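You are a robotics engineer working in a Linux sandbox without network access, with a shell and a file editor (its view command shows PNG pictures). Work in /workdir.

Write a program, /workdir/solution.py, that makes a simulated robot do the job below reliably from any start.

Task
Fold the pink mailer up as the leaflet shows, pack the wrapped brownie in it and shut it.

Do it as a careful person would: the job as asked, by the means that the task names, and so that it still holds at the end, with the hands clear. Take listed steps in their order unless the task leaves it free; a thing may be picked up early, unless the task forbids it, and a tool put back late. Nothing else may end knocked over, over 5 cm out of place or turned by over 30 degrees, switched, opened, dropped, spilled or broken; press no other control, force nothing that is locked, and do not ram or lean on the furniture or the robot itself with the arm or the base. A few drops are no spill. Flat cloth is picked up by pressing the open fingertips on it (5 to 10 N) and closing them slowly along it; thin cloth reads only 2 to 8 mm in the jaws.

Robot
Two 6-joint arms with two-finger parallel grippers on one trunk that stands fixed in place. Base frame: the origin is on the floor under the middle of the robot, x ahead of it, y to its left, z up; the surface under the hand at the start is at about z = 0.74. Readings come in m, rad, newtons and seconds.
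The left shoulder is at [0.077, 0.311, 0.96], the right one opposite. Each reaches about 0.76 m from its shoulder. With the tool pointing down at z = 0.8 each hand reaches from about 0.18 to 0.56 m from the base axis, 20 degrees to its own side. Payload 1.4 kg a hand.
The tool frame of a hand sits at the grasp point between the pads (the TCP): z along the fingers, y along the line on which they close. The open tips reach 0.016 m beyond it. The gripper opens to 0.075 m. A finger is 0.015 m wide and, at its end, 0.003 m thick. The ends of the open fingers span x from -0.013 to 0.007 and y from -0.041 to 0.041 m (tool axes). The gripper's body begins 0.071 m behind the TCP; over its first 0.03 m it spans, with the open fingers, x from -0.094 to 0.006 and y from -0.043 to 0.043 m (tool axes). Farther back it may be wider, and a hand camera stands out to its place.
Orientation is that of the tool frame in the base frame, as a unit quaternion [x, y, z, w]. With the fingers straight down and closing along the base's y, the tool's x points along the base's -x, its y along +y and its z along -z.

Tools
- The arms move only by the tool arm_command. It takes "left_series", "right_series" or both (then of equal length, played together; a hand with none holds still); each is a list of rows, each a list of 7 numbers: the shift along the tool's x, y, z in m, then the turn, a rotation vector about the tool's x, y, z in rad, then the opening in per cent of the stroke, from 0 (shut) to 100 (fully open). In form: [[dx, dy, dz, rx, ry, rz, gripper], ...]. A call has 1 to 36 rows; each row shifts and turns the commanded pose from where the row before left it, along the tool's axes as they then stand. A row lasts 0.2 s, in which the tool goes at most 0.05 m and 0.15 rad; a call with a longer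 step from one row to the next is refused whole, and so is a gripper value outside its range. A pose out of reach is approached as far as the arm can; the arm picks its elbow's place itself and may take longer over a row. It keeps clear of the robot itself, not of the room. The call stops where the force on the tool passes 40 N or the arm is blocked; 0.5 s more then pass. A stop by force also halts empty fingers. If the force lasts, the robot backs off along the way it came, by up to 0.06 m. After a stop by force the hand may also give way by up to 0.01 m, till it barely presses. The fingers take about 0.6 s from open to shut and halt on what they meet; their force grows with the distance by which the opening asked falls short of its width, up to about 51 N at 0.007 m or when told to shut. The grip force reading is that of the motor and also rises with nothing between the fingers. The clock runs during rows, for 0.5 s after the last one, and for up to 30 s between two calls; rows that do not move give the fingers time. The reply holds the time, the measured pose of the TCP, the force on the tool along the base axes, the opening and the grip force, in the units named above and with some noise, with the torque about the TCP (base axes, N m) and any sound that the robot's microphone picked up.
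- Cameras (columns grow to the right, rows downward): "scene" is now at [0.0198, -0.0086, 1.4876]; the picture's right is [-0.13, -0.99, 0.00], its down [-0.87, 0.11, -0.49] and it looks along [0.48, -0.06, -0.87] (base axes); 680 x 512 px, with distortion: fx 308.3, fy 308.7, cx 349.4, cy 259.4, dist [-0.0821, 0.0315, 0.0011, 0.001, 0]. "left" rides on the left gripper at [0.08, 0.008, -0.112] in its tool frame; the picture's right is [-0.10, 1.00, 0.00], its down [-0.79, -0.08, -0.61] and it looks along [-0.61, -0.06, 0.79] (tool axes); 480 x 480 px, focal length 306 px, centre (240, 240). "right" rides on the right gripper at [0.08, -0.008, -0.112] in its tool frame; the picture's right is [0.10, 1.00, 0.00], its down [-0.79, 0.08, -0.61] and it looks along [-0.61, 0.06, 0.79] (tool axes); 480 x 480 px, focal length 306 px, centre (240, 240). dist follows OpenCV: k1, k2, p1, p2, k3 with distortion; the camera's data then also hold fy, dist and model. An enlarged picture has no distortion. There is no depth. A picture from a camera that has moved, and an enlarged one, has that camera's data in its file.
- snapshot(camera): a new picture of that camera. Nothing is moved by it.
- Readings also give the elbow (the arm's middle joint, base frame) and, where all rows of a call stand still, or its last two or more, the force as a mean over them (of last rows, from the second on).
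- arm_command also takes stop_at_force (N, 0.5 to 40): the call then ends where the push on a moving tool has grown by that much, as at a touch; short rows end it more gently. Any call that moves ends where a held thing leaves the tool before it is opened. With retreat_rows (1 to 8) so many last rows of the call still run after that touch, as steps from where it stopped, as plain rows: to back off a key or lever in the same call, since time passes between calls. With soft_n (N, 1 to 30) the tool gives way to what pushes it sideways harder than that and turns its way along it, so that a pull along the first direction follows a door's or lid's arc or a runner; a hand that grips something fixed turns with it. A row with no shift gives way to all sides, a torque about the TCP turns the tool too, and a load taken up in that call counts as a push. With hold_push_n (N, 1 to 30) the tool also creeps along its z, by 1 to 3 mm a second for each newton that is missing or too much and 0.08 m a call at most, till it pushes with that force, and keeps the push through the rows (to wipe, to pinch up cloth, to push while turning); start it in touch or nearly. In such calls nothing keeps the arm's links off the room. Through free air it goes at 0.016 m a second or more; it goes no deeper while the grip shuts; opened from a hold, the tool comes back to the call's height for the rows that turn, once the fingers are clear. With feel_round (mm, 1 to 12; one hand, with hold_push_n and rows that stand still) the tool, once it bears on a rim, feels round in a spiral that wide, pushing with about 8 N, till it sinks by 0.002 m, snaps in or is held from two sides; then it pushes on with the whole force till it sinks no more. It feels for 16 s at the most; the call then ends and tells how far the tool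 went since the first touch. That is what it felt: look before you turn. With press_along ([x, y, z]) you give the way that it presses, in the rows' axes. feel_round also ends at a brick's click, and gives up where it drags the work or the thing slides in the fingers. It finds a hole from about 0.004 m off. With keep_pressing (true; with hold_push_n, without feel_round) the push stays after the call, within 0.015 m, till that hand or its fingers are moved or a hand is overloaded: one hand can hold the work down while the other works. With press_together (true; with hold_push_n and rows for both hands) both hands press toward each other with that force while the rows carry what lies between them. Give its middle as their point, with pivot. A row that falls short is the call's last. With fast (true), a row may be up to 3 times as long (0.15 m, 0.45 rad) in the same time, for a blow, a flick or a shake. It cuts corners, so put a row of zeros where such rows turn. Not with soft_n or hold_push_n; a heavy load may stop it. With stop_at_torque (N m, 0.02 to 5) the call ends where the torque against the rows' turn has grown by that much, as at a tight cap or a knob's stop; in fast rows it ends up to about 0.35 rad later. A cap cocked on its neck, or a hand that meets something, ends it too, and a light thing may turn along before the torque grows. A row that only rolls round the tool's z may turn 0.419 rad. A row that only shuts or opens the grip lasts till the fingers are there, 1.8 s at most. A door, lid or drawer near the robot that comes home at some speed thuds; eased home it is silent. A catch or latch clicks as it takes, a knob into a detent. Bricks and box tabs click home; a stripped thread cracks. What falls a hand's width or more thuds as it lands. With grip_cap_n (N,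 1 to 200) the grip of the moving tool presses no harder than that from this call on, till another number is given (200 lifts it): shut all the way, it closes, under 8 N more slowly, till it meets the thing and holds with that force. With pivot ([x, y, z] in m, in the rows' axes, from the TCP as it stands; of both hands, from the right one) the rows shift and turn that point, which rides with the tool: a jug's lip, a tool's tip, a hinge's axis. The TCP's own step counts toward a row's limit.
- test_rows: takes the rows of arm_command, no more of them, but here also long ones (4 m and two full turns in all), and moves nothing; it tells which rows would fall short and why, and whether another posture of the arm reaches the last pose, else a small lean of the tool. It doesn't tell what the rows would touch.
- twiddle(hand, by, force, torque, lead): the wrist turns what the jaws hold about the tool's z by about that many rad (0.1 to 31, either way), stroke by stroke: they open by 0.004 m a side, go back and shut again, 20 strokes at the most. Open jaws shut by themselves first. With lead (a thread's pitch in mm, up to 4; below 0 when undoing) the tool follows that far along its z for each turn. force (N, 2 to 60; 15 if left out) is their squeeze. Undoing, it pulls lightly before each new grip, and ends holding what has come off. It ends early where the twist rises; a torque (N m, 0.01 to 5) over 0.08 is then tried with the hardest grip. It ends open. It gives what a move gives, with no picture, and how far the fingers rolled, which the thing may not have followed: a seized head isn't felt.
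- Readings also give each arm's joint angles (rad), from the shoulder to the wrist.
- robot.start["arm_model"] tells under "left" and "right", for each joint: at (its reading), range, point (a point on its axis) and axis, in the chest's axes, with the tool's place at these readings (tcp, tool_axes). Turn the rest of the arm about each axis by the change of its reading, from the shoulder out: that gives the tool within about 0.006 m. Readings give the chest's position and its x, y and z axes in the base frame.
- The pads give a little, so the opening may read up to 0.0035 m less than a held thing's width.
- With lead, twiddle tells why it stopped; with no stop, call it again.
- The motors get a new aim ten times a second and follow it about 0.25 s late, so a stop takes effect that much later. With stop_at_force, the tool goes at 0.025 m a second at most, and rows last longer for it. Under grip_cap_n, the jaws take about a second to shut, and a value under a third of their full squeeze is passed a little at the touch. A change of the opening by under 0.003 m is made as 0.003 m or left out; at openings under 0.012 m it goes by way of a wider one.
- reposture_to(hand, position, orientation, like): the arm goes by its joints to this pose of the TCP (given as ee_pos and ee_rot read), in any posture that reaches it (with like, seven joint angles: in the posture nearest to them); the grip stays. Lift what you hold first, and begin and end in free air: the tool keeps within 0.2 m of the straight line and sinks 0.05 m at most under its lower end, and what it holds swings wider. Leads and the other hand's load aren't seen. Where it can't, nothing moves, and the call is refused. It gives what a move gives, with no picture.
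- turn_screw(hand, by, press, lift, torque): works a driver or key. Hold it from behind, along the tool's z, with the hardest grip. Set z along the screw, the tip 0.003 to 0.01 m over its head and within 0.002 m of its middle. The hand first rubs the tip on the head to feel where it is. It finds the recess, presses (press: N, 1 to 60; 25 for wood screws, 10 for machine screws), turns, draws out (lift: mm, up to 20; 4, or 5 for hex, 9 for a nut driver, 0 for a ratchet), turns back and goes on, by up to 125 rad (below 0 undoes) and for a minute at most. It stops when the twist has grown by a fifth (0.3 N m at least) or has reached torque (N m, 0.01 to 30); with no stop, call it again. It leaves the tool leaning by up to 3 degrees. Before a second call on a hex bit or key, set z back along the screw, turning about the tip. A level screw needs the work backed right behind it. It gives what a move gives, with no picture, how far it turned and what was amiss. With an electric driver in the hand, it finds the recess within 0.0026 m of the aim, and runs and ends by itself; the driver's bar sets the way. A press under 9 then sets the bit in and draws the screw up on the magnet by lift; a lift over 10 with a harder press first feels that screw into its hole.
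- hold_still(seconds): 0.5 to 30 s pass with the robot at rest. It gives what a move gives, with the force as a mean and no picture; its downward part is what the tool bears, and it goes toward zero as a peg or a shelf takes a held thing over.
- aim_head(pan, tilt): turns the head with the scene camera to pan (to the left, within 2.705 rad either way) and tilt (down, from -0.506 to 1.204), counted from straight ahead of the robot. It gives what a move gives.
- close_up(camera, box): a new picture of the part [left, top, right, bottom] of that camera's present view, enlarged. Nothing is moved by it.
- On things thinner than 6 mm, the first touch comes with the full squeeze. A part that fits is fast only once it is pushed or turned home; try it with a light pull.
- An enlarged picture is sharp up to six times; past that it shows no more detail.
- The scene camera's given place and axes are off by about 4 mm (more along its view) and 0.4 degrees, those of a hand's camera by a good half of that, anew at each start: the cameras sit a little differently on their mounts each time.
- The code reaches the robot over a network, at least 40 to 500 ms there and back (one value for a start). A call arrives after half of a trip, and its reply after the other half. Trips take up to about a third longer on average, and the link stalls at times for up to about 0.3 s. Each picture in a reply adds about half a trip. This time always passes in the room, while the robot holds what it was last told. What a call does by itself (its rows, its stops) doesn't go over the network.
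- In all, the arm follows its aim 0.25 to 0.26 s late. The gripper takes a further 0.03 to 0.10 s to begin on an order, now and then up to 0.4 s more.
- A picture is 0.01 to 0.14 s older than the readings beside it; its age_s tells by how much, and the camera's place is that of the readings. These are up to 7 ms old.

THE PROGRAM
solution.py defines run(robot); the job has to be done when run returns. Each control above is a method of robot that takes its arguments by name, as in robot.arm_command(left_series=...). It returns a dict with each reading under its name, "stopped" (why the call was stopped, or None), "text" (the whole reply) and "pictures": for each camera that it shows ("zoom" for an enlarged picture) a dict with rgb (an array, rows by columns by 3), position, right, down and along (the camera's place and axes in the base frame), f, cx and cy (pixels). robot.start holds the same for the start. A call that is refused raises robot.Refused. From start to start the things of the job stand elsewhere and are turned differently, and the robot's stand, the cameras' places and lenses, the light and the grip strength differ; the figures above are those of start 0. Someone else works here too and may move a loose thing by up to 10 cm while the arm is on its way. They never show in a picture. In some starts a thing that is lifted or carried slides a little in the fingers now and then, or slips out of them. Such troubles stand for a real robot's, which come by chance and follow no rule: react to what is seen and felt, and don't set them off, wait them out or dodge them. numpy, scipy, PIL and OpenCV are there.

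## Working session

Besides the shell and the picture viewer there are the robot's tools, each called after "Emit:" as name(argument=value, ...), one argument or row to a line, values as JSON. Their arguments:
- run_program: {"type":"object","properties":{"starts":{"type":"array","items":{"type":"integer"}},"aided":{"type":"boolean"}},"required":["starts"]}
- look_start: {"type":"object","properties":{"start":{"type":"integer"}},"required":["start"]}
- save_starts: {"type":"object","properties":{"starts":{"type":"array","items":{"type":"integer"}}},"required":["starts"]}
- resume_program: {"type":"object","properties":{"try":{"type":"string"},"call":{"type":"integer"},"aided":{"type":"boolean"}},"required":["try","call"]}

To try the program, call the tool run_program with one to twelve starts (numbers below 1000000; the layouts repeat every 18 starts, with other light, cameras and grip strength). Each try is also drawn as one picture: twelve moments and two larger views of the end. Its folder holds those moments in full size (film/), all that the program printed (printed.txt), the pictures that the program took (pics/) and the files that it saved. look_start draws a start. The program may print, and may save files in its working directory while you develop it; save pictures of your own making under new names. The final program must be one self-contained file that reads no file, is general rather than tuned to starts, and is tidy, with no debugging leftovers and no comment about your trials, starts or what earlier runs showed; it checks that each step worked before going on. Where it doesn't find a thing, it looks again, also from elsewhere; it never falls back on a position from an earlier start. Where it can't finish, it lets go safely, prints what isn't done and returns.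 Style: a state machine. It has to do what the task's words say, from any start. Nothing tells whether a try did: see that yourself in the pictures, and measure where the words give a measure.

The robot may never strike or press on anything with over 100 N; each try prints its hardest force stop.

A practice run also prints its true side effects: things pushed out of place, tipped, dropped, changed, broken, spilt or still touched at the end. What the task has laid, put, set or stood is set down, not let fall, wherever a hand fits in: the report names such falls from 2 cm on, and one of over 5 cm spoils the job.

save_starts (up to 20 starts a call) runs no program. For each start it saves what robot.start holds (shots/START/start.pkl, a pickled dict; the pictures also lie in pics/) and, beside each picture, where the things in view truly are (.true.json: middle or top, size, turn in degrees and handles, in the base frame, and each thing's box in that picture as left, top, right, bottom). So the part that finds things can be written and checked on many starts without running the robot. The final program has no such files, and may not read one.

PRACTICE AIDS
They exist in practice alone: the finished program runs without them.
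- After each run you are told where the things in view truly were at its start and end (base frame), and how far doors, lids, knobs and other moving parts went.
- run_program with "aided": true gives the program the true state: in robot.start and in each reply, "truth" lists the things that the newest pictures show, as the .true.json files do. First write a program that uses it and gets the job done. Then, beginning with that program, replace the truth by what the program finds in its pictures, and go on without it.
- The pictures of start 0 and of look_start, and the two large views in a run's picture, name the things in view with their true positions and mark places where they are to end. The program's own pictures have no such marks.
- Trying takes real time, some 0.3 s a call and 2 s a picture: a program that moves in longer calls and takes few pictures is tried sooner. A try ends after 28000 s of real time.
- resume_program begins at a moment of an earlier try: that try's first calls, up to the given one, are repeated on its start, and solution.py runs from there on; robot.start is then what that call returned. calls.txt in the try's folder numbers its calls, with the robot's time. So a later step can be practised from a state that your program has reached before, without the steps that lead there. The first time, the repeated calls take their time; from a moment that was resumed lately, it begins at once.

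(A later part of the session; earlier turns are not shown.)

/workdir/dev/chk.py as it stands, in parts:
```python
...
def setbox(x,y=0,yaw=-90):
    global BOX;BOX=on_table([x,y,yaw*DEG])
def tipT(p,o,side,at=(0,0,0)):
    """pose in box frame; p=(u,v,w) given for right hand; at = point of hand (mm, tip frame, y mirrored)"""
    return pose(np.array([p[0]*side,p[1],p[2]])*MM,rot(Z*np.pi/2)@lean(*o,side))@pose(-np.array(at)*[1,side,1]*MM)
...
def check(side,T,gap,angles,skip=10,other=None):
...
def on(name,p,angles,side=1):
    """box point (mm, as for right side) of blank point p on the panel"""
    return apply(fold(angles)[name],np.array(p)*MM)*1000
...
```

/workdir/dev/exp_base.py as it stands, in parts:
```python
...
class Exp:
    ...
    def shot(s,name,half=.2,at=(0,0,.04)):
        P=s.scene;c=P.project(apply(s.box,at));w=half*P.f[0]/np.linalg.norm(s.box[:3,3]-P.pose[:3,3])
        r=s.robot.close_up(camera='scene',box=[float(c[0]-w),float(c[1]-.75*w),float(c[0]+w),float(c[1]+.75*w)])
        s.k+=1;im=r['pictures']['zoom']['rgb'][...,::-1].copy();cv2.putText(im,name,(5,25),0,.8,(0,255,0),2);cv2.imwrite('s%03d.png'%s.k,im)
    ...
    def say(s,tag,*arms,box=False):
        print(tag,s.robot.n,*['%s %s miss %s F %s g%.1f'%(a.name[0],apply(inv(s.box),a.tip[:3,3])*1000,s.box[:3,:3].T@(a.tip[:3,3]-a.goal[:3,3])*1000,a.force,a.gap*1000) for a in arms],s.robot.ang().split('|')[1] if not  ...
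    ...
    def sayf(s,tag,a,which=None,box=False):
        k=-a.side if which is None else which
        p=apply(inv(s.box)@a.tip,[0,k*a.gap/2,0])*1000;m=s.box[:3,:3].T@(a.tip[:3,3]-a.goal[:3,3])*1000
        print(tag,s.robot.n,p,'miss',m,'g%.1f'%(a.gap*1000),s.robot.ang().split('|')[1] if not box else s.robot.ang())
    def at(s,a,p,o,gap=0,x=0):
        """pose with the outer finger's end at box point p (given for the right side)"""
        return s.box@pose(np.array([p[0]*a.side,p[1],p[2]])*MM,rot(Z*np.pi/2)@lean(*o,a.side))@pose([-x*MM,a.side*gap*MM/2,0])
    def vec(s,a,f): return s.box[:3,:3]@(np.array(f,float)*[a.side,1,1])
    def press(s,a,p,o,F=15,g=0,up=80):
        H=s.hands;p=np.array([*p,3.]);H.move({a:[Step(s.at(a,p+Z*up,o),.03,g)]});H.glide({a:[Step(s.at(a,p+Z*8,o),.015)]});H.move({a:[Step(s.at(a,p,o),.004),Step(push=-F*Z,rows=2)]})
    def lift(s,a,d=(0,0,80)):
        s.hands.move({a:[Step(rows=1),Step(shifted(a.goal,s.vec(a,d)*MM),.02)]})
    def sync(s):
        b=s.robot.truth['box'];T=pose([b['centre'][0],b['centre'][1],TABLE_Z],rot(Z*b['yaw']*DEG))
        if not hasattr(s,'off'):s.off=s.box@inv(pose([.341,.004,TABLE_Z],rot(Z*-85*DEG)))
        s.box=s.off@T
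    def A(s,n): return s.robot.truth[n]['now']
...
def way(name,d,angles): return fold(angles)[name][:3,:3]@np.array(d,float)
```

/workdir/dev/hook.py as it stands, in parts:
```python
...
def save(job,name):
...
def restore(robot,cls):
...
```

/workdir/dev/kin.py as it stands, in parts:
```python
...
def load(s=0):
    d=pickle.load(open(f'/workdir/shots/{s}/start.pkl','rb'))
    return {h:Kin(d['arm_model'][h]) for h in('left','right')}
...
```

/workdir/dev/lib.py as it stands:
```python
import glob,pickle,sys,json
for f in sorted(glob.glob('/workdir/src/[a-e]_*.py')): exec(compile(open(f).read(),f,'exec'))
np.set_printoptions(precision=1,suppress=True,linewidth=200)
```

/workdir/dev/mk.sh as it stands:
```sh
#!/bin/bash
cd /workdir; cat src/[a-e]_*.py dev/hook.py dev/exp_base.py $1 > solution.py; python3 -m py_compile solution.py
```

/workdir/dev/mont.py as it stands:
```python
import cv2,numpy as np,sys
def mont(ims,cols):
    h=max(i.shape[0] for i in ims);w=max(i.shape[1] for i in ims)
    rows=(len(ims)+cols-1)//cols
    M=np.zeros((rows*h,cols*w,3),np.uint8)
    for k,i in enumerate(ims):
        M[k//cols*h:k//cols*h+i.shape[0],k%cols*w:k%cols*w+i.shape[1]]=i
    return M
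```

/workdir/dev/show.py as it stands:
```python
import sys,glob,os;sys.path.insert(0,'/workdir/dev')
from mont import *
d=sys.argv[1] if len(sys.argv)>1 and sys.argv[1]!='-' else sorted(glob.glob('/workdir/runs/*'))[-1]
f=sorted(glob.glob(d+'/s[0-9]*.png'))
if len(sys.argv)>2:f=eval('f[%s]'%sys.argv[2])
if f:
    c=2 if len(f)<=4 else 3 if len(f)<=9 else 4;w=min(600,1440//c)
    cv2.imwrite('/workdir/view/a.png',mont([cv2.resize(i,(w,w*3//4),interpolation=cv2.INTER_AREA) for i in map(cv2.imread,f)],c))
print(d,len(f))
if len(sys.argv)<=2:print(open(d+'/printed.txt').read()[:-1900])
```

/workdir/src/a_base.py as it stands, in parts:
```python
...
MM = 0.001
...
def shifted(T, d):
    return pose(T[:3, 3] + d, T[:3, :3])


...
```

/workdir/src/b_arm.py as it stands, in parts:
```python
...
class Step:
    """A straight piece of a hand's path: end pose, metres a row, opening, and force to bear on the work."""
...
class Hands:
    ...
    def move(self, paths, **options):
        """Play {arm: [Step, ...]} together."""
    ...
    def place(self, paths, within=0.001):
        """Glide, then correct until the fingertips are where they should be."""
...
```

```bash
cd /workdir; python3 dev/show.py runs/022_start5; ls runs; ls start0 start0/pics; cat runs/022_start5/printed.txt
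```

```text
runs/022_start5 4

002_start0
003_start5
004_start5
005_start5
006_start5
006_start7
007_start5
008_start5
009_start0
010_start5
011_start5
012_start5
013_start5
014_start5
015_start5
016_start5
017_start5
018_start5
019_start5
020_start5
021_start5
022_start5
start0:
pics

start0/pics:
000_left.json
000_left.png
000_right.json
000_right.png
000_scene.json
000_scene.png
restored /workdir/state/w1_77_194.4_237642863.pkl 0.0000
hold 81 r [ 49.7 -39.4  -4.4] miss [ 4.7 -9.4 -7.4] F [-0.9  0.7 24. ] g0.0 box [0.342, 0.005, 0.741] -86.0 0 | LW=13.3
under 86 l [-110.5  174.     2.8] miss [-2.5 -1.  -2.2] F [13.2  5.7 -6.2] g0.0 box [0.343, 0.005, 0.741] -86.0 0 | LW=19.9
p1 87 l [-94.9 168.   25.7] miss [-3.6 -0.9 -5.5] F [10.4  3.8 -6.9] g0.0 box [0.343, 0.005, 0.741] -86.0 0 | back=7.5 lid=3.1 LW=28.9
p1 88 l [-86.6 149.7  63.9] miss [-9.9  6.8 -9.1] F [11.5  6.6 -6.8] g0.0 box [0.345, 0.003, 0.742] -88.0 0 | back=30.2 lid=7.2 LW=32.9
p1 89 l [-73.2  81.4 103.8] miss [-6.6  5.3 -1.3] F [ 9.8  3.6 -4.2] g0.0 box [0.345, 0.003, 0.741] -88.0 0 | back=80.5 lid=7.0 LW=16.2
p1 90 l [-62.5  19.   97.7] miss [-1.2 -0.1 -0.6] F [10.9  1.  -1.9] g0.0 box [0.345, 0.003, 0.741] -88.0 0 | back=115.1 lid=6.5 LW=15.4
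rel 92 l [-72.9 132.9  78. ] miss [ 1.1 -1.6 -1.9] F [-10.1  -1.3   4.2] g0.0 box [0.345, 0.003, 0.741] -88.0 0 | back=54.9 lid=1.0 LW=15.4
p2 98 l [-57.9 -41.6  32.3] miss [2.1 2.2 4.3] F [1.4 1.1 6.6] g0.0 box [0.346, 0.004, 0.741] -88.0 0 | back=54.9? lid=49.4 RFE=1.2 RBE=-7.6 RT=0.9 LBE=-7.5 LW=15.4
rel 100 l [-66.2  82.6 102.8] miss [ 0.8 -1.2 -0.8] F [-9.4 -1.4  2.9] g0.0 box [0.346, 0.004, 0.741] -88.0 0 | back=79.7 lid=24.6 RFE=1.2 RBE=-1.3 RT=0.9 LBE=-1.3 LW=15.4
end 103 box [0.346, 0.004, 0.741] -88.0 0 | back=79.6 lid=24.6 RFE=1.2 RBE=-1.3 RT=0.9 LBE=-1.3 LW=15.4
== ckpt back call 103 t 262.1
```

View /workdir/view/a.png

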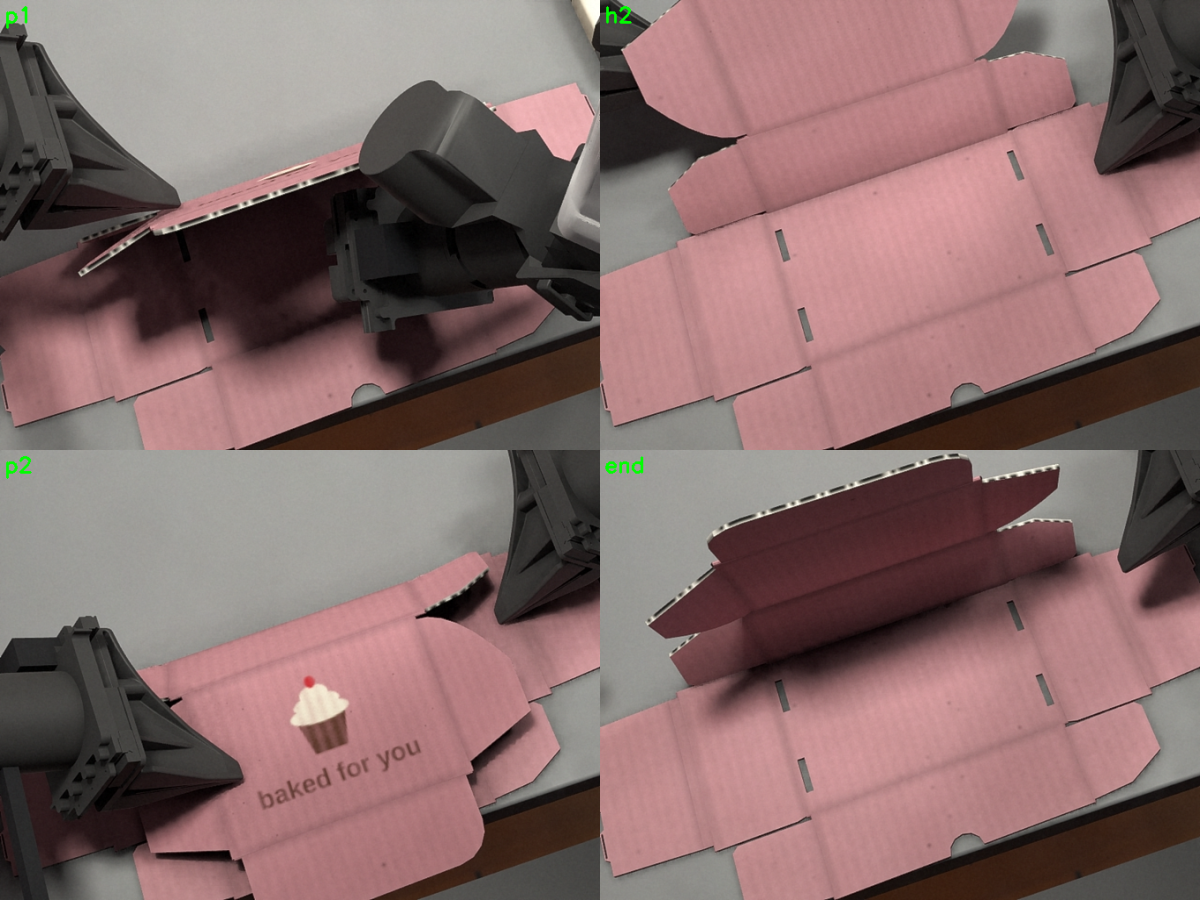

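View /workdir/start0/pics/000_scene.png

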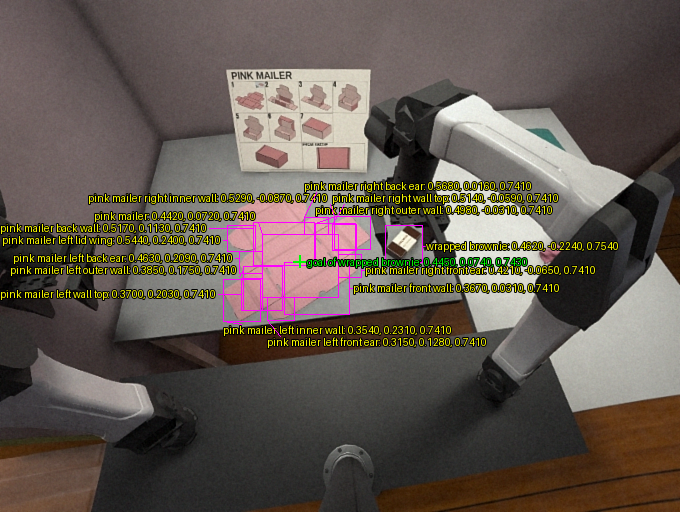

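```bash
cd /workdir; ls view shots/5 shots/5/pics; python3 - <<'E'
import json
d=json.load(open('/workdir/shots/5/pics/000_scene.true.json'))
for t in (d if isinstance(d,list) else d.get('things',d)): print(json.dumps(t)[:420])
E
```

```text
shots/5:
pics
start.pkl

shots/5/pics:
000_left.json
000_left.png
000_left.true.json
000_right.json
000_right.png
000_right.true.json
000_scene.json
000_scene.png
000_scene.true.json

view:
a.png
b.png
rect.png
starts0.png
starts9.png
tops.png
{"name": "pink mailer", "centre": [0.341, 0.004, 0.741], "size": [0.176, 0.113, 0.003], "yaw": -85.0, "tilt": 0, "foot_top_z": [0.74, 0.743], "box": [257, 253, 338, 319]}
{"name": "wrapped brownie", "centre": [0.446, -0.252, 0.754], "size": [0.105, 0.052, 0.028], "yaw": -179.0, "tilt": 0, "foot_top_z": [0.74, 0.768], "box": [361, 202, 392, 241]}
{"name": "pink mailer inside", "top": [0.345, 0.005, 0.743], "size": [0.132, 0.086], "yaw": -85.0}
{"name": "pink mailer left outer wall", "centre": [0.33, 0.121, 0.741], "moves": "turns", "axis": [1.0, 0.09, 0.0], "pivot": [0.333, 0.092, 0.741], "now": -0.0, "shut_open": [90.0, 0.0], "box": [235, 279, 271, 329]}
{"name": "pink mailer left wall top", "centre": [0.327, 0.153, 0.741], "moves": "turns", "axis": [1.0, 0.09, 0.0], "pivot": [0.327, 0.15, 0.741], "now": 0.0, "shut_open": [90.0, 0.0], "box": [233, 289, 248, 328]}
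{"name": "pink mailer left front ear", "centre": [0.247, 0.106, 0.741], "handles": [[0.249, 0.126, 0.741]], "moves": "turns", "axis": [1.0, 0.09, 0.0], "pivot": [0.247, 0.081, 0.741], "now": -0.0, "shut_open": [90.0, 0.0], "box": [252, 319, 280, 343]}
{"name": "pink mailer left inner wall", "centre": [0.324, 0.185, 0.741], "handles": [[0.322, 0.206, 0.741]], "moves": "turns", "axis": [1.0, 0.09, 0.0], "pivot": [0.327, 0.157, 0.741], "now": 0.0, "shut_open": [90.0, 0.0], "box": [212, 290, 245, 337]}
{"name": "pink mailer left back ear", "centre": [0.415, 0.121, 0.741], "handles": [[0.409, 0.14, 0.741]], "moves": "turns", "axis": [1.0, 0.09, 0.0], "pivot": [0.419, 0.097, 0.741], "now": 0.0, "shut_open": [90.0, 0.0], "box": [235, 261, 258, 285]}
{"name": "pink mailer front wall", "centre": [0.256, -0.003, 0.741], "moves": "turns", "axis": [-0.09, 1.0, 0.0], "pivot": [0.284, -0.001, 0.741], "now": 0.0, "shut_open": [90.0, 0.0], "box": [272, 290, 347, 340]}
{"name": "pink mailer back wall", "centre": [0.426, 0.012, 0.741], "moves": "turns", "axis": [0.09, -1.0, 0.0], "pivot": [0.397, 0.009, 0.741], "now": -0.0, "shut_open": [90.0, 0.0], "box": [252, 237, 320, 279]}
{"name": "pink mailer left lid wing", "centre": [0.501, 0.117, 0.741], "handles": [[0.511, 0.138, 0.741]], "moves": "turns", "axis": [1.0, 0.09, 0.0], "pivot": [0.501, 0.096, 0.741], "now": 0.0, "shut_open": [90.0, 0.0], "box": [232, 229, 255, 259]}
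{"name": "pink mailer lid", "centre": [0.509, 0.02, 0.741], "moves": "turns", "axis": [0.09, -1.0, 0.0], "pivot": [0.455, 0.015, 0.741], "now": -0.0, "shut_open": [90.0, 0.0], "box": [243, 208, 309, 257]}
{"name": "pink mailer right outer wall", "centre": [0.351, -0.113, 0.741], "moves": "turns", "axis": [-1.0, -0.09, 0.0], "pivot": [0.349, -0.084, 0.741], "now": -0.0, "shut_open": [90.0, 0.0], "box": [321, 245, 360, 290]}
{"name": "pink mailer right front ear", "centre": [0.267, -0.113, 0.741], "handles": [[0.272, -0.132, 0.741]], "moves": "turns", "axis": [-1.0, -0.09, 0.0], "pivot": [0.262, -0.088, 0.741], "now": -0.0, "shut_open": [90.0, 0.0], "box": [337, 284, 363, 310]}
{"name": "pink mailer right back ear", "centre": [0.434, -0.098, 0.741], "handles": [[0.432, -0.117, 0.741]], "moves": "turns", "axis": [-1.0, -0.09, 0.0], "pivot": [0.434, -0.073, 0.741], "now": 0.0, "shut_open": [90.0, 0.0], "box": [313, 234, 337, 253]}
{"name": "pink mailer right wall top", "centre": [0.354, -0.145, 0.741], "moves": "turns", "axis": [-1.0, -0.09, 0.0], "pivot": [0.354, -0.141, 0.741], "now": 0.0, "shut_open": [90.0, 0.0], "box": [341, 245, 361, 281]}
```

```bash
cd /workdir; ls runs/002_start0 runs/002_start0/pics runs/003_start5/pics pics | head -60; ls runs/022_start5; cat runs/022_start5/*.txt | tail -5 | cut -c1-300
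```

```text
pics:

runs/002_start0:
blank.png
calls.txt
film
film.png
leaf.png
leaf1.png
leaf2.png
leaf3.png
pics
printed.txt
solution.py

runs/002_start0/pics:
000_left.json
000_left.png
000_right.json
000_right.png
000_scene.json
000_scene.png
001_zoom.json
001_zoom.png
002_zoom.json
002_zoom.png
003_zoom.json
003_zoom.png
004_zoom.json
004_zoom.png
005_zoom.json
005_zoom.png

runs/003_start5/pics:
000_left.json
000_left.png
000_right.json
000_right.png
000_scene.json
000_scene.png
036_right.json
036_right.png
calls.txt
film
film.png
pics
printed.txt
s001.png
s002.png
s003.png
s004.png
solution.py
rel 92 l [-72.9 132.9  78. ] miss [ 1.1 -1.6 -1.9] F [-10.1  -1.3   4.2] g0.0 box [0.345, 0.003, 0.741] -88.0 0 | back=54.9 lid=1.0 LW=15.4
p2 98 l [-57.9 -41.6  32.3] miss [2.1 2.2 4.3] F [1.4 1.1 6.6] g0.0 box [0.346, 0.004, 0.741] -88.0 0 | back=54.9? lid=49.4 RFE=1.2 RBE=-7.6 RT=0.9 LBE=-7.5 LW=15.4
rel 100 l [-66.2  82.6 102.8] miss [ 0.8 -1.2 -0.8] F [-9.4 -1.4  2.9] g0.0 box [0.346, 0.004, 0.741] -88.0 0 | back=79.7 lid=24.6 RFE=1.2 RBE=-1.3 RT=0.9 LBE=-1.3 LW=15.4
end 103 box [0.346, 0.004, 0.741] -88.0 0 | back=79.6 lid=24.6 RFE=1.2 RBE=-1.3 RT=0.9 LBE=-1.3 LW=15.4
== ckpt back call 103 t 262.1
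```

View /workdir/runs/002_start0/leaf.png

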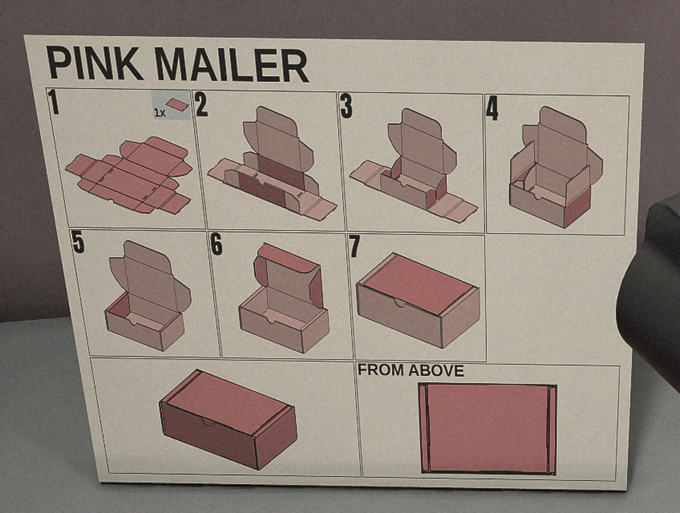

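```bash
cd /workdir
cat > dev/t.py <<'E'
exec(open('/workdir/dev/chk.py').read().split("if __name__")[0])
def P(p,o,side,gap=0): return tipT(p,o,side,(0,-gap/2,0))
setbox(.35)
an={'back':85}
H=(P((55,-10,3),(45,0,90),-1),0)
print('hold',check(-1,*H,an))
for t in(0,30,60,90):
    an['front']=t;p=on('front',(45,-114.5,0),an)-[0,0,3*(t>0)]
    print(t,p,check(1,P(p,(25,10,90),1,-75),75,an,other=H))
for H in [(P((145,20,3),(45,0,0),-1),0),(P((50,18,3),(45,10,90),-1),0),(P((55,25,3),(50,15,70),-1),0)]:
  print('--')
  for t in(50,90,120,140,165):
    an['front']=t;p=on('front',(40,-104,-3),an)
    print(t,p,check(1,P(p,(30,10,90),1),0,an,other=H),'|H',check(-1,*H,an))
E
python3 dev/t.py
```

```text
hold J3:0.75 floor:4@11 tab7
0 [  45.  -114.5    0. ] J3:0.60 front:5@11 tab6 hand33
30 [  45.  -107.5   26.2] J3:0.65 front:4@11 tab33 hand35
60 [ 45.  -86.8  48. ] J3:0.74 front:5@11 tab54 hand48
90 [ 45.  -58.   56.5] J3:0.84 front:5@11 tab63 hand50
--
50 [ 40.  -90.5  35. ] J3:0.54 front:-1@15 tab41 hand206 |H J5:0.75 Linner:4@11 Ltop:5@11 Louter:9@10 tab7
90 [ 40. -61.  49.] J3:0.64 front:0@13 tab55 hand198 |H J5:0.75 Linner:4@11 Ltop:5@11 Louter:9@10 tab7
120 [ 40.  -36.6  44.9] J3:0.72 front:4@11 tab51 hand189 |H J5:0.75 Linner:4@11 Ltop:5@11 Louter:9@10 tab7
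140 [ 40.  -23.   35.5] J3:0.75 front:7@11 tab41 hand183 |H J5:0.75 Linner:4@11 Ltop:5@11 Louter:9@10 tab7
165 [ 40.  -11.8  18.1] J3:0.78 front:9@11 tab24 hand177 |H J5:0.75 Linner:4@11 Ltop:5@11 Louter:9@10 tab7
--
50 [ 40.  -90.5  35. ] J3:0.54 front:-1@15 tab41 hand55 |H J3:0.70 floor:3@11 Linner:10@122 tab6
90 [ 40. -61.  49.] J3:0.64 front:0@13 tab55 hand49 |H J3:0.70 floor:3@11 Linner:10@122 Lfront ear:12@95 tab6
120 [ 40.  -36.6  44.9] J3:0.72 front:4@11 tab51 hand40 |H J3:0.70 floor:3@11 Lfront ear:6@80 front:8@68 tab6
140 [ 40.  -23.   35.5] J3:0.75 front:7@11 tab41 hand32 |H J3:0.70 Lfront ear:-0@59 front:1@56 floor:3@11 tab6
165 [ 40.  -11.8  18.1] J3:0.78 front:9@11 tab24 hand21 |H J3:0.70 front:3@29 floor:3@11 Lfront ear:9@36 tab6
--
50 [ 40.  -90.5  35. ] J3:0.54 front:-1@15 tab41 hand85 |H J3:0.65 Lwing:-1@87 Linner:-1@128 floor:2@11 tab-3
90 [ 40. -61.  49.] J3:0.64 front:0@13 tab55 hand67 |H J3:0.65 Lwing:-1@87 Linner:-1@128 floor:2@11 tab-3
120 [ 40.  -36.6  44.9] J3:0.72 front:4@11 tab51 hand57 |H J3:0.65 Lwing:-1@87 Linner:-1@128 floor:2@11 tab-3
140 [ 40.  -23.   35.5] J3:0.75 front:7@11 tab41 hand50 |H J3:0.65 Lwing:-1@87 Linner:-1@128 Lfront ear:1@59 tab-3
165 [ 40.  -11.8  18.1] J3:0.78 front:9@11 tab24 hand44 |H J3:0.65 Lwing:-1@87 Linner:-1@128 floor:2@11 tab-3
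```

```bash
cd /workdir; cat > dev/e.py <<'E'
def run(robot):
    s,tag=restore(robot,Exp)
    L,R=s.left,s.right;H=s.hands;a=L;s.sync();I=np.interp
    s.lift(R,(0,0,40));s.press(R,(45,-30),(35,25,90),22,up=40)
    o=(57,0,0)
    H.move({a:[Step(s.at(a,(145,175,30),o),.02,0)]});H.place({a:[Step(s.at(a,(138,175,5),o),.01)]})
    H.move({a:[Step(s.at(a,(108,175,5),o),.004,push=s.vec(a,(-1,0,0)))]})
    def st(t,F=1):
        an={'back':t,'lid':5*F*I(t,[0,10,100,125],[0,1,1,0])};p=(I(t,[0,10,30,60,120],[108,95,80,70,50]),I(t,[0,90,130],[175,150,104]),-4)
        p=on('lid',p,an);p[2]=max(p[2],5)
        return Step(s.at(a,p,(I(t,[0,15,50,110],[57,72,72,50]),I(t,[90,120],[0,-5]),0)),.012,push=s.vec(a,way('lid',(0,0,F*I(t,[100,130,145,166],[1.3,3.3,4,10])),an)))
    H.move({a:[st(t) for t in np.linspace(0,100,26)[1:]]+[st(t,max(0,t-52)/48) for t in np.linspace(100,42,10)[1:]]});s.say('p1',a,box=True)
    s.lift(R,(0,0,30));s.press(R,(145,5),(50,5,0),22,up=30);s.sync()
    H.move({a:[st(t,np.clip((t-50)/40,0,1)) for t in np.linspace(42,145,18)[1:]]});s.say('p2',a,box=True)
    H.move({a:[st(t) for t in (152,159,166,166,166)]});s.say('p2',a,box=True);s.shot('p2')
    H.move({a:[st(t,max(0,t-88)/78) for t in np.linspace(166,78,14)[1:]]})
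    H.move({a:[Step(shifted(a.goal,s.vec(a,(110,0,0))*MM),.02)]});s.lift(R,(20,0,60));s.say('end',box=True);s.sync();save(s,'back')
    H.move({a:[Step(s.at(a,(200,0,140),(45,0,30)),.03)]})
    s.press(L,(55,-10),(45,0,90),22);a=R;o=(25,10,90)
    H.move({a:[Step(s.at(a,(45,-120,60),o,-75),.03,100)]});H.place({a:[Step(s.at(a,(45,-119,8),o,-75),.012)]})
    H.move({a:[Step(s.at(a,(45,-118,2.5),o,-75),.003,push=-2*Z),Step(s.at(a,(45,-114.5,2.5),o,-75),.003,push=s.vec(a,(0,8,-2)),rows=2)]});s.sayf('in',a,1,box=True)
    def sc(t,F=1):
        an={'front':t};return Step(s.at(a,on('front',(45,-114.5,1),an),o,-75),.01,push=s.vec(a,F*way('front',(0,I(t,[0,30,60],[8,6,2]),3*min(1,t/10)),an)))
    for T in ((4,8,12,16),(20,24,28),(34,40,48)):
        H.move({a:[sc(t) for t in T]});s.sayf('up',a,1,box=True)
    s.shot('front');s.lift(a,(0,-15,40));s.say('end',box=True);save(s,'f1')
E
dev/mk.sh dev/e.py
```

```text
(no output)
```

Emit:
resume_program(
  try="020_start5",
  call=77,
  aided=true,
)

```text
start 5: the program ran to its end; ended at 285 s after 34 calls; force stops 0; side effects: mailer is still touched; picture: runs/023_start5/film.png
truly, at the start (base frame, m): pink mailer middle [0.341, 0.004, 0.741], turned -85.0 degrees; wrapped brownie middle [0.446, -0.252, 0.754], turned -179.0 degrees; pink mailer inside top [0.345, 0.005, 0.743], turned -85.0 degrees; pink mailer left outer wall middle [0.33, 0.121, 0.741], turned to -0.0 degrees (shut 90.0, open 0.0); pink mailer left wall top middle [0.327, 0.153, 0.741], turned to 0.0 degrees (shut 90.0, open 0.0); pink mailer left front ear middle [0.247, 0.106, 0.741], turned to -0.0 degrees (shut 90.0, open 0.0); pink mailer left inner wall middle [0.324, 0.185, 0.741], turned to 0.0 degrees (shut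 90.0, open 0.0); pink mailer left back ear middle [0.415, 0.121, 0.741], turned to 0.0 degrees (shut 90.0, open 0.0); pink mailer front wall middle [0.256, -0.003, 0.741], turned to 0.0 degrees (shut 90.0, open 0.0); pink mailer back wall middle [0.426, 0.012, 0.741], turned to -0.0 degrees (shut 90.0, open 0.0); pink mailer left lid wing middle [0.501, 0.117, 0.741], turned to 0.0 degrees (shut 90.0, open 0.0); pink mailer lid middle [0.509, 0.02, 0.741], turned to -0.0 degrees (shut 90.0, open 0.0); pink mailer right outer wall middle [0.351, -0.113, 0.741], turned to -0.0 degrees (shut 90.0, open 0.0); pink mailer right front ear middle [0.267, -0.113, 0.741], turned to -0.0 degrees (shut 90.0, open 0.0); pink mailer right back ear middle [0.434, -0.098, 0.741], turned to 0.0 degrees (shut 90.0, open 0.0); pink mailer right wall top middle [0.354, -0.145, 0.741], turned to 0.0 degrees (shut 90.0, open 0.0)
truly, at the end (base frame, m): pink mailer middle [0.343, -0.016, 0.741], turned -81.0 degrees; wrapped brownie middle [0.446, -0.252, 0.754], turned -179.0 degrees; pink mailer inside top [0.347, -0.015, 0.743], turned -81.0 degrees; pink mailer left outer wall middle [0.325, 0.1, 0.742], turned to 0.1 degrees (shut 90.0, open 0.0); pink mailer left back ear middle [0.393, 0.103, 0.767], turned to -5.5 degrees (shut 90.0, open 0.0); pink mailer back wall middle [0.408, -0.005, 0.769], turned to 72.2 degrees (shut 90.0, open 0.0); pink mailer left wall top middle [0.32, 0.132, 0.742], turned to -0.0 degrees (shut 90.0, open 0.0); pink mailer left front ear middle [0.243, 0.079, 0.742], turned to 0.1 degrees (shut 90.0, open 0.0); pink mailer front wall middle [0.259, -0.029, 0.741], turned to 0.0 degrees (shut 90.0, open 0.0); pink mailer right front ear middle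 [0.278, -0.137, 0.742], turned to 0.9 degrees (shut 90.0, open 0.0); pink mailer left inner wall middle [0.315, 0.164, 0.742], turned to -0.1 degrees (shut 90.0, open 0.0); pink mailer left lid wing middle [0.413, 0.094, 0.852], turned to 15.1 degrees (shut 90.0, open 0.0); pink mailer lid middle [0.433, -0.001, 0.849], turned to 0.4 degrees (shut 90.0, open 0.0); pink mailer right outer wall middle [0.362, -0.132, 0.742], turned to 0.8 degrees (shut 90.0, open 0.0); pink mailer right wall top middle [0.367, -0.164, 0.742], turned to 0.4 degrees (shut 90.0, open 0.0); pink mailer right back ear middle [0.427, -0.113, 0.767], turned to -5.6 degrees (shut 90.0, open 0.0)
truly, parts that move: pink mailer left outer wall turns from 90 (shut) to 0 (open) degrees: -0 at the start, -0 to 0.5 on the way, 0.1 at the end; pink mailer left wall top turns from 90 (shut) to 0 (open) degrees: 0 at the start, -0.1 to 0 on the way, -0 at the end; pink mailer left front ear turns from 90 (shut) to 0 (open) degrees: -0 at the start, -0 to 0.1 on the way, 0.1 at the end; pink mailer left inner wall turns from 90 (shut) to 0 (open) degrees: 0 at the start, -0.1 to 0 on the way, -0.1 at the end; pink mailer left back ear turns from 90 (shut) to 0 (open) degrees: 0 at the start, -18.2 to 0.1 on the way, -5.5 at the end; pink mailer front wall turns from 90 (shut) to 0 (open) degrees: 0 at the start, 0 to 0.2 on the way, 0 at the end; pink mailer back wall turns from 90 (shut) to 0 (open) degrees: -0 at the start, -0 to 145.6 on the way, 72.2 at the end; pink mailer left lid wing turns from 90 (shut) to 0 (open) degrees: 0 at the start, 0 to 19.5 on the way, 15.1 at the end
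restored /workdir/state/w1_77_194.4_237642863.pkl 0.0000
p1 86 l [-73.6 139.4  68.2] miss [ 2.4 -0.2 -0.7] F [-10.9  -2.9   3.5] g0.0 box [0.344, 0.003, 0.741] -87.0 0 | back=48.9 lid=1.5 LW=15.6
p2 91 l [-48.8  18.8  39.9] miss [ 1.2 -2.   6.6] F [ 4.9  4.3 10.3] g0.0 box [0.344, 0.003, 0.741] -87.0 0 | back=139.3 lid=1.9 RFE=1.4 RBE=-4.9 RT=1.7 LBE=-4.1 LW=15.2
p2 92 l [-48.4  15.1  33.5] miss [ 1.6  3.4 15.2] F [ 2.2  3.  19.1] g0.0 box [0.344, 0.003, 0.741] -87.0 0 | back=145.0 lid=1.9 RFE=1.4 RBE=-16.5 RT=1.7 LBE=-16.5 LW=15.2
end 96 box [0.342, -0.015, 0.766] -85.0 25 | back=69.9 lid=0.8? RFE=1.2 RBE=-5.4 RT=0.9 LBE=-5.4 LW=15.1 LO=0.5
== ckpt back call 96 t 254.9
in 106 [  44.9 -105.3    4. ] miss [0.3 9.  2.4] g75.0 box [0.343, -0.016, 0.741] -81.0 0 | back=72.2 RFE=0.9 RBE=-5.5? RO=0.8 RT=0.5 LBE=-5.5 LW=15.1
up 107 [ 21.1 -56.8  38.2] miss [-22.4  53.6  28.3] g75.0 box [0.343, -0.016, 0.741] -81.0 0 | back=72.2 RFE=0.9 RBE=-5.6 RO=0.8 RT=0.5 LBE=-5.5 LW=15.1
up 108 [ 28.2 -59.   43.5] miss [-15.4  47.2  21.6] g75.0 box [0.343, -0.016, 0.741] -81.0 0 | back=72.2 RFE=0.9 RBE=-5.6 RO=0.8 RT=0.5 LBE=-5.5 LW=15.1
up 109 [ 35.  -60.9  52.8] miss [-9.  33.6 13.1] g75.0 box [0.343, -0.016, 0.741] -81.0 0 | back=72.2 RFE=0.9 RBE=-5.6 RO=0.8 RT=0.5 LBE=-5.5 LW=15.1
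end 111 box [0.343, -0.016, 0.741] -81.0 0 | back=72.2 RFE=0.9 RBE=-5.6? RO=0.8 LBE=-5.5 LW=15.1
== ckpt f1 call 111 t 284.9
```

```bash
cd /workdir; python3 - <<'E'
s=open('dev/e.py').read()
s=s.replace("I(t,[100,130,145,166],[1.3,3.3,4,10])","I(t,[100,130,140,160],[1.3,3.3,4,27])")
s=s.replace("np.linspace(42,145,18)[1:]]});s.say('p2',a,box=True)","np.linspace(42,140,18)[1:]]})")
s=s.replace("    H.move({a:[st(t) for t in (152,159,166,166,166)]});s.say('p2',a,box=True);s.shot('p2')\n","    for t in(147,153,160):H.move({a:[st(t),st(t)]});s.say('p2',a)\n")
s=s.replace("[st(t,max(0,t-88)/78) for t in np.linspace(166,78,14)[1:]]","[st(t,np.clip((t-75)/40,0,1)) for t in np.linspace(160,62,18)[1:]]")
open('dev/e.py','w').write(s)
E
dev/mk.sh dev/e.py
```

```text
(no output)
```

Emit:
resume_program(
  try="020_start5",
  call=77,
  aided=true,
)

```text
start 5: the program ran to its end; ended at 285 s after 33 calls; force stops 0; side effects: mailer is still touched; picture: runs/024_start5/film.png
truly, at the start (base frame, m): pink mailer middle [0.341, 0.004, 0.741], turned -85.0 degrees; wrapped brownie middle [0.446, -0.252, 0.754], turned -179.0 degrees; pink mailer inside top [0.345, 0.005, 0.743], turned -85.0 degrees; pink mailer left outer wall middle [0.33, 0.121, 0.741], turned to -0.0 degrees (shut 90.0, open 0.0); pink mailer left wall top middle [0.327, 0.153, 0.741], turned to 0.0 degrees (shut 90.0, open 0.0); pink mailer left front ear middle [0.247, 0.106, 0.741], turned to -0.0 degrees (shut 90.0, open 0.0); pink mailer left inner wall middle [0.324, 0.185, 0.741], turned to 0.0 degrees (shut 90.0, open 0.0); pink mailer left back ear middle [0.415, 0.121, 0.741], turned to 0.0 degrees (shut 90.0, open 0.0); pink mailer front wall middle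 [0.256, -0.003, 0.741], turned to 0.0 degrees (shut 90.0, open 0.0); pink mailer back wall middle [0.426, 0.012, 0.741], turned to -0.0 degrees (shut 90.0, open 0.0); pink mailer left lid wing middle [0.501, 0.117, 0.741], turned to 0.0 degrees (shut 90.0, open 0.0); pink mailer lid middle [0.509, 0.02, 0.741], turned to -0.0 degrees (shut 90.0, open 0.0); pink mailer right outer wall middle [0.351, -0.113, 0.741], turned to -0.0 degrees (shut 90.0, open 0.0); pink mailer right front ear middle [0.267, -0.113, 0.741], turned to -0.0 degrees (shut 90.0, open 0.0); pink mailer right back ear middle [0.434, -0.098, 0.741], turned to 0.0 degrees (shut 90.0, open 0.0); pink mailer right wall top middle [0.354, -0.145, 0.741], turned to 0.0 degrees (shut 90.0, open 0.0)
truly, at the end (base frame, m): pink mailer middle [0.341, 0.004, 0.741], turned -84.0 degrees; wrapped brownie middle [0.446, -0.252, 0.754], turned -179.0 degrees; pink mailer inside top [0.345, 0.004, 0.743], turned -84.0 degrees; pink mailer left outer wall middle [0.328, 0.121, 0.741], turned to 0.0 degrees (shut 90.0, open 0.0); pink mailer back wall middle [0.4, 0.01, 0.77], turned to 83.7 degrees (shut 90.0, open 0.0); pink mailer left back ear middle [0.396, 0.119, 0.768], turned to -18.4 degrees (shut 90.0, open 0.0); pink mailer left wall top middle [0.325, 0.153, 0.742], turned to 0.0 degrees (shut 90.0, open 0.0); pink mailer left front ear middle [0.245, 0.104, 0.742], turned to 0.1 degrees (shut 90.0, open 0.0); pink mailer front wall middle [0.256, -0.005, 0.741], turned to 0.0 degrees (shut 90.0, open 0.0); pink mailer right front ear middle [0.269, -0.114, 0.742], turned to 1.0 degrees (shut 90.0, open 0.0); pink mailer left lid wing middle [0.392, 0.108, 0.855], turned to 15.2 degrees (shut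 90.0, open 0.0); pink mailer left inner wall middle [0.321, 0.185, 0.742], turned to 0.0 degrees (shut 90.0, open 0.0); pink mailer lid middle [0.408, 0.011, 0.854], turned to 1.1 degrees (shut 90.0, open 0.0); pink mailer right outer wall middle [0.353, -0.113, 0.742], turned to 0.4 degrees (shut 90.0, open 0.0); pink mailer right lid wing middle [0.419, -0.087, 0.855], turned to 0.0 degrees (shut 90.0, open 0.0); pink mailer right wall top middle [0.357, -0.145, 0.742], turned to 0.9 degrees (shut 90.0, open 0.0)
truly, parts that move: pink mailer left outer wall turns from 90 (shut) to 0 (open) degrees: -0 at the start, -0 to 0.1 on the way, 0 at the end; pink mailer left wall top turns from 90 (shut) to 0 (open) degrees: 0 at the start, 0 to 0 on the way, 0 at the end; pink mailer left front ear turns from 90 (shut) to 0 (open) degrees: -0 at the start, -0 to 0.1 on the way, 0.1 at the end; pink mailer left inner wall turns from 90 (shut) to 0 (open) degrees: 0 at the start, 0 to 0 on the way, 0 at the end; pink mailer left back ear turns from 90 (shut) to 0 (open) degrees: 0 at the start, -30.1 to 0.1 on the way, -18.4 at the end; pink mailer front wall turns from 90 (shut) to 0 (open) degrees: 0 at the start, 0 to 0.1 on the way, 0 at the end; pink mailer back wall turns from 90 (shut) to 0 (open) degrees: -0 at the start, -0 to 150.6 on the way, 83.7 at the end; pink mailer left lid wing turns from 90 (shut) to 0 (open) degrees: 0 at the start, 0 to 20.3 on the way, 15.2 at the end
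restored /workdir/state/w1_77_194.4_237642863.pkl 0.0000
p1 87 l [-74.3 139.9  69. ] miss [1.7 0.3 0.1] F [-9.9 -3.1  3.7] g0.0 box [0.345, 0.004, 0.741] -87.0 0 | back=49.4 lid=1.5 LW=15.6
p2 93 l [-51.2  12.5  35.4] miss [-1.2 -7.1  3.4] F [ 7.5  2.2 15.8] g0.0  back=142.5 lid=2.1 RFE=1.4 RBE=-10.1 RT=1.9 LBE=-10.1 LW=15.2
p2 94 l [-51.9   8.9  30.5] miss [-1.9 -7.7  2.6] F [10.4  2.5 22. ] g0.0  back=146.7 lid=2.0 RFE=1.4 RBE=-20.0 RT=1.9 LBE=-20.0 LW=15.2
p2 95 l [-53.3   5.2  23.2] miss [-3.3 -8.6  0.3] F [10.9  3.4 29. ] g0.0  back=150.6 lid=2.0 RFE=1.4 RBE=-30.1 RT=1.9 LBE=-30.1 LW=15.2
end 98 box [0.338, 0.005, 0.742] -85.0 0 | back=84.9 lid=1.3 RFE=1.1 RBE=-18.4 RT=1.3 LBE=-18.4 LW=15.2
== ckpt back call 98 t 258.0
in 105 [ 44.4 -97.4   6. ] miss [-0.1 16.6  5.6] g75.0 box [0.341, 0.004, 0.741] -84.0 0 | back=83.7 lid=1.1 RFE=1.0 RBE=-18.4 RT=0.9 LBE=-18.4 LW=15.2
up 106 [ 22.2 -59.1  38.8] miss [-21.   51.4  28.5] g75.0 box [0.341, 0.004, 0.741] -84.0 0 | back=83.7 lid=1.1 RFE=1.0 RBE=-18.4 RT=0.9? LBE=-18.4 LW=15.2
up 107 [ 29.  -60.7  43.4] miss [-14.5  45.6  21.2] g75.0 box [0.341, 0.004, 0.741] -84.0 0 | back=83.7 lid=1.1 RFE=1.0 RBE=-18.4 RT=0.9? LBE=-18.4 LW=15.2
up 108 [ 36.2 -62.7  52.1] miss [-7.7 31.9 12.2] g75.0 box [0.341, 0.004, 0.741] -84.0 0 | back=83.7 lid=1.1 RFE=1.0 RBE=-18.4 RT=0.9? LBE=-18.4 LW=15.2
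end 110 box [0.341, 0.004, 0.741] -84.0 0 | back=83.7 lid=1.1 RFE=1.0 RBE=-18.4? RT=0.9 LBE=-18.4 LW=15.2
== ckpt f1 call 110 t 284.5
```

```bash
cd /workdir; cat > dev/e.py <<'E'
def run(robot):
    s,tag=restore(robot,Exp)
    L,R=s.left,s.right;H=s.hands;a=L;s.sync();I=np.interp
    H.move({a:[Step(s.at(a,(200,0,140),(45,0,30)),.03)]})
    s.press(L,(55,-10),(45,0,90),22);a=R;o=(20,10,90);s.sync()
    H.move({a:[Step(s.at(a,(45,-120,60),o,-75),.03,100)]});H.place({a:[Step(s.at(a,(45,-121,8),o,-75),.012)]})
    H.move({a:[Step(s.at(a,(45,-121,2),o,-75),.003,push=-3*Z,rows=3),Step(s.at(a,(45,-112,2),o,-75),.003,push=s.vec(a,(0,2,-3)))]});s.sayf('touch',a,1,box=True)
    H.move({a:[Step(s.at(a,(45,-114.5,2),o,-75),.003,push=s.vec(a,(0,8,-2)),rows=3)]});s.sayf('in',a,1)
    def sc(t,F=1):
        an={'front':t};return Step(s.at(a,on('front',(45,-114.5,2),an),o,-75),.01,push=s.vec(a,F*way('front',(0,I(t,[0,30,60],[8,6,2]),3*min(1,t/10)),an)))
    for T in ((4,8,12,16),(20,24,28),(34,40,48)):
        H.move({a:[sc(t) for t in T]});s.sayf('up',a,1)
        if s.A('front')<T[0]/2:break
    s.shot('front');s.lift(a,(0,-15,40));s.say('end',box=True);save(s,'f1')
E
dev/mk.sh dev/e.py
```

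```text
(no output)
```

Emit:
resume_program(
  try="024_start5",
  call=98,
  aided=true,
)

```text
start 5: the program ran to its end; ended at 284 s after 11 calls; force stops 0; side effects: mailer is still touched; picture: runs/025_start5/film.png
truly, at the start (base frame, m): pink mailer middle [0.341, 0.004, 0.741], turned -85.0 degrees; wrapped brownie middle [0.446, -0.252, 0.754], turned -179.0 degrees; pink mailer inside top [0.345, 0.005, 0.743], turned -85.0 degrees; pink mailer left outer wall middle [0.33, 0.121, 0.741], turned to -0.0 degrees (shut 90.0, open 0.0); pink mailer left wall top middle [0.327, 0.153, 0.741], turned to 0.0 degrees (shut 90.0, open 0.0); pink mailer left front ear middle [0.247, 0.106, 0.741], turned to -0.0 degrees (shut 90.0, open 0.0); pink mailer left inner wall middle [0.324, 0.185, 0.741], turned to 0.0 degrees (shut 90.0, open 0.0); pink mailer left back ear middle [0.415, 0.121, 0.741], turned to 0.0 degrees (shut 90.0, open 0.0); pink mailer front wall middle [0.256, -0.003, 0.741], turned to 0.0 degrees (shut 90.0, open 0.0); pink mailer back wall middle [0.426, 0.012, 0.741], turned to -0.0 degrees (shut 90.0, open 0.0); pink mailer left lid wing middle [0.501, 0.117, 0.741], turned to 0.0 degrees (shut 90.0, open 0.0); pink mailer lid middle [0.509, 0.02, 0.741], turned to -0.0 degrees (shut 90.0, open 0.0); pink mailer right outer wall middle [0.351, -0.113, 0.741], turned to -0.0 degrees (shut 90.0, open 0.0); pink mailer right front ear middle [0.267, -0.113, 0.741], turned to -0.0 degrees (shut 90.0, open 0.0); pink mailer right back ear middle [0.434, -0.098, 0.741], turned to 0.0 degrees (shut 90.0, open 0.0); pink mailer right wall top middle [0.354, -0.145, 0.741], turned to 0.0 degrees (shut 90.0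, open 0.0)
truly, at the end (base frame, m): pink mailer middle [0.343, 0.004, 0.741], turned -83.0 degrees; wrapped brownie middle [0.446, -0.252, 0.754], turned -179.0 degrees; pink mailer inside top [0.347, 0.005, 0.743], turned -83.0 degrees; pink mailer left outer wall middle [0.328, 0.121, 0.742], turned to 0.2 degrees (shut 90.0, open 0.0); pink mailer left wall top middle [0.324, 0.153, 0.742], turned to 0.0 degrees (shut 90.0, open 0.0); pink mailer left front ear middle [0.246, 0.102, 0.742], turned to 0.2 degrees (shut 90.0, open 0.0); pink mailer left back ear middle [0.396, 0.12, 0.768], turned to -18.4 degrees (shut 90.0, open 0.0); pink mailer front wall middle [0.259, -0.007, 0.742], turned to 0.2 degrees (shut 90.0, open 0.0); pink mailer back wall middle [0.403, 0.012, 0.77], turned to 83.4 degrees (shut 90.0, open 0.0); pink mailer right front ear middle [0.274, -0.115, 0.742], turned to 1.0 degrees (shut 90.0, open 0.0); pink mailer left inner wall middle [0.32, 0.184, 0.742], turned to 0.0 degrees (shut 90.0, open 0.0); pink mailer left lid wing middle [0.393, 0.109, 0.855], turned to 15.2 degrees (shut 90.0, open 0.0); pink mailer lid middle [0.411, 0.013, 0.854], turned to 1.0 degrees (shut 90.0, open 0.0); pink mailer right outer wall middle [0.358, -0.112, 0.742], turned to 0.3 degrees (shut 90.0, open 0.0); pink mailer right lid wing middle [0.424, -0.085, 0.855], turned to 0.0 degrees (shut 90.0, open 0.0); pink mailer right back ear middle [0.424, -0.095, 0.768], turned to -18.4 degrees (shut 90.0, open 0.0)
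truly, parts that move: pink mailer left outer wall turns from 90 (shut) to 0 (open) degrees: -0 at the start, -0 to 0.2 on the way, 0.2 at the end; pink mailer left wall top turns from 90 (shut) to 0 (open) degrees: 0 at the start, 0 to 0 on the way, 0 at the end; pink mailer left front ear turns from 90 (shut) to 0 (open) degrees: -0 at the start, -0 to 0.2 on the way, 0.2 at the end; pink mailer left inner wall turns from 90 (shut) to 0 (open) degrees: 0 at the start, 0 to 0 on the way, 0 at the end; pink mailer left back ear turns from 90 (shut) to 0 (open) degrees: 0 at the start, -30.1 to 0.1 on the way, -18.4 at the end; pink mailer front wall turns from 90 (shut) to 0 (open) degrees: 0 at the start, 0 to 0.2 on the way, 0.2 at the end; pink mailer back wall turns from 90 (shut) to 0 (open) degrees: -0 at the start, -0 to 150.6 on the way, 83.4 at the end; pink mailer left lid wing turns from 90 (shut) to 0 (open) degrees: 0 at the start, 0 to 20.3 on the way, 15.2 at the end
restored /workdir/state/back_98_258.0_238972969.pkl 0.0000
touch 105 [  48.8 -114.    -0.2] miss [ 3.7 -2.  -2.4] g75.0 box [0.339, 0.004, 0.741] -85.0 0 | back=84.7 lid=1.2 RFE=1.1 RBE=-18.4? RT=1.3 LBE=-18.4 LW=15.2
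in 106 [  49.5 -110.2    0.2] miss [ 4.7  4.2 -1.6] g75.0  back=84.6 lid=1.2 RFE=1.1 RBE=-18.4? RT=1.2 LBE=-18.4 LW=15.2
up 107 [ 25.3 -57.5  36.4] miss [-17.7  52.5  25.3] g75.0  back=83.4 lid=1.0 RFE=1.0 RBE=-18.4 RT=1.2? LBE=-18.4 LW=15.2
end 109 box [0.343, 0.004, 0.741] -83.0 0 | back=83.4 lid=1.0 RFE=1.0 RBE=-18.4? RT=0.8 LBE=-18.4 LW=15.2
== ckpt f1 call 109 t 284.0
```

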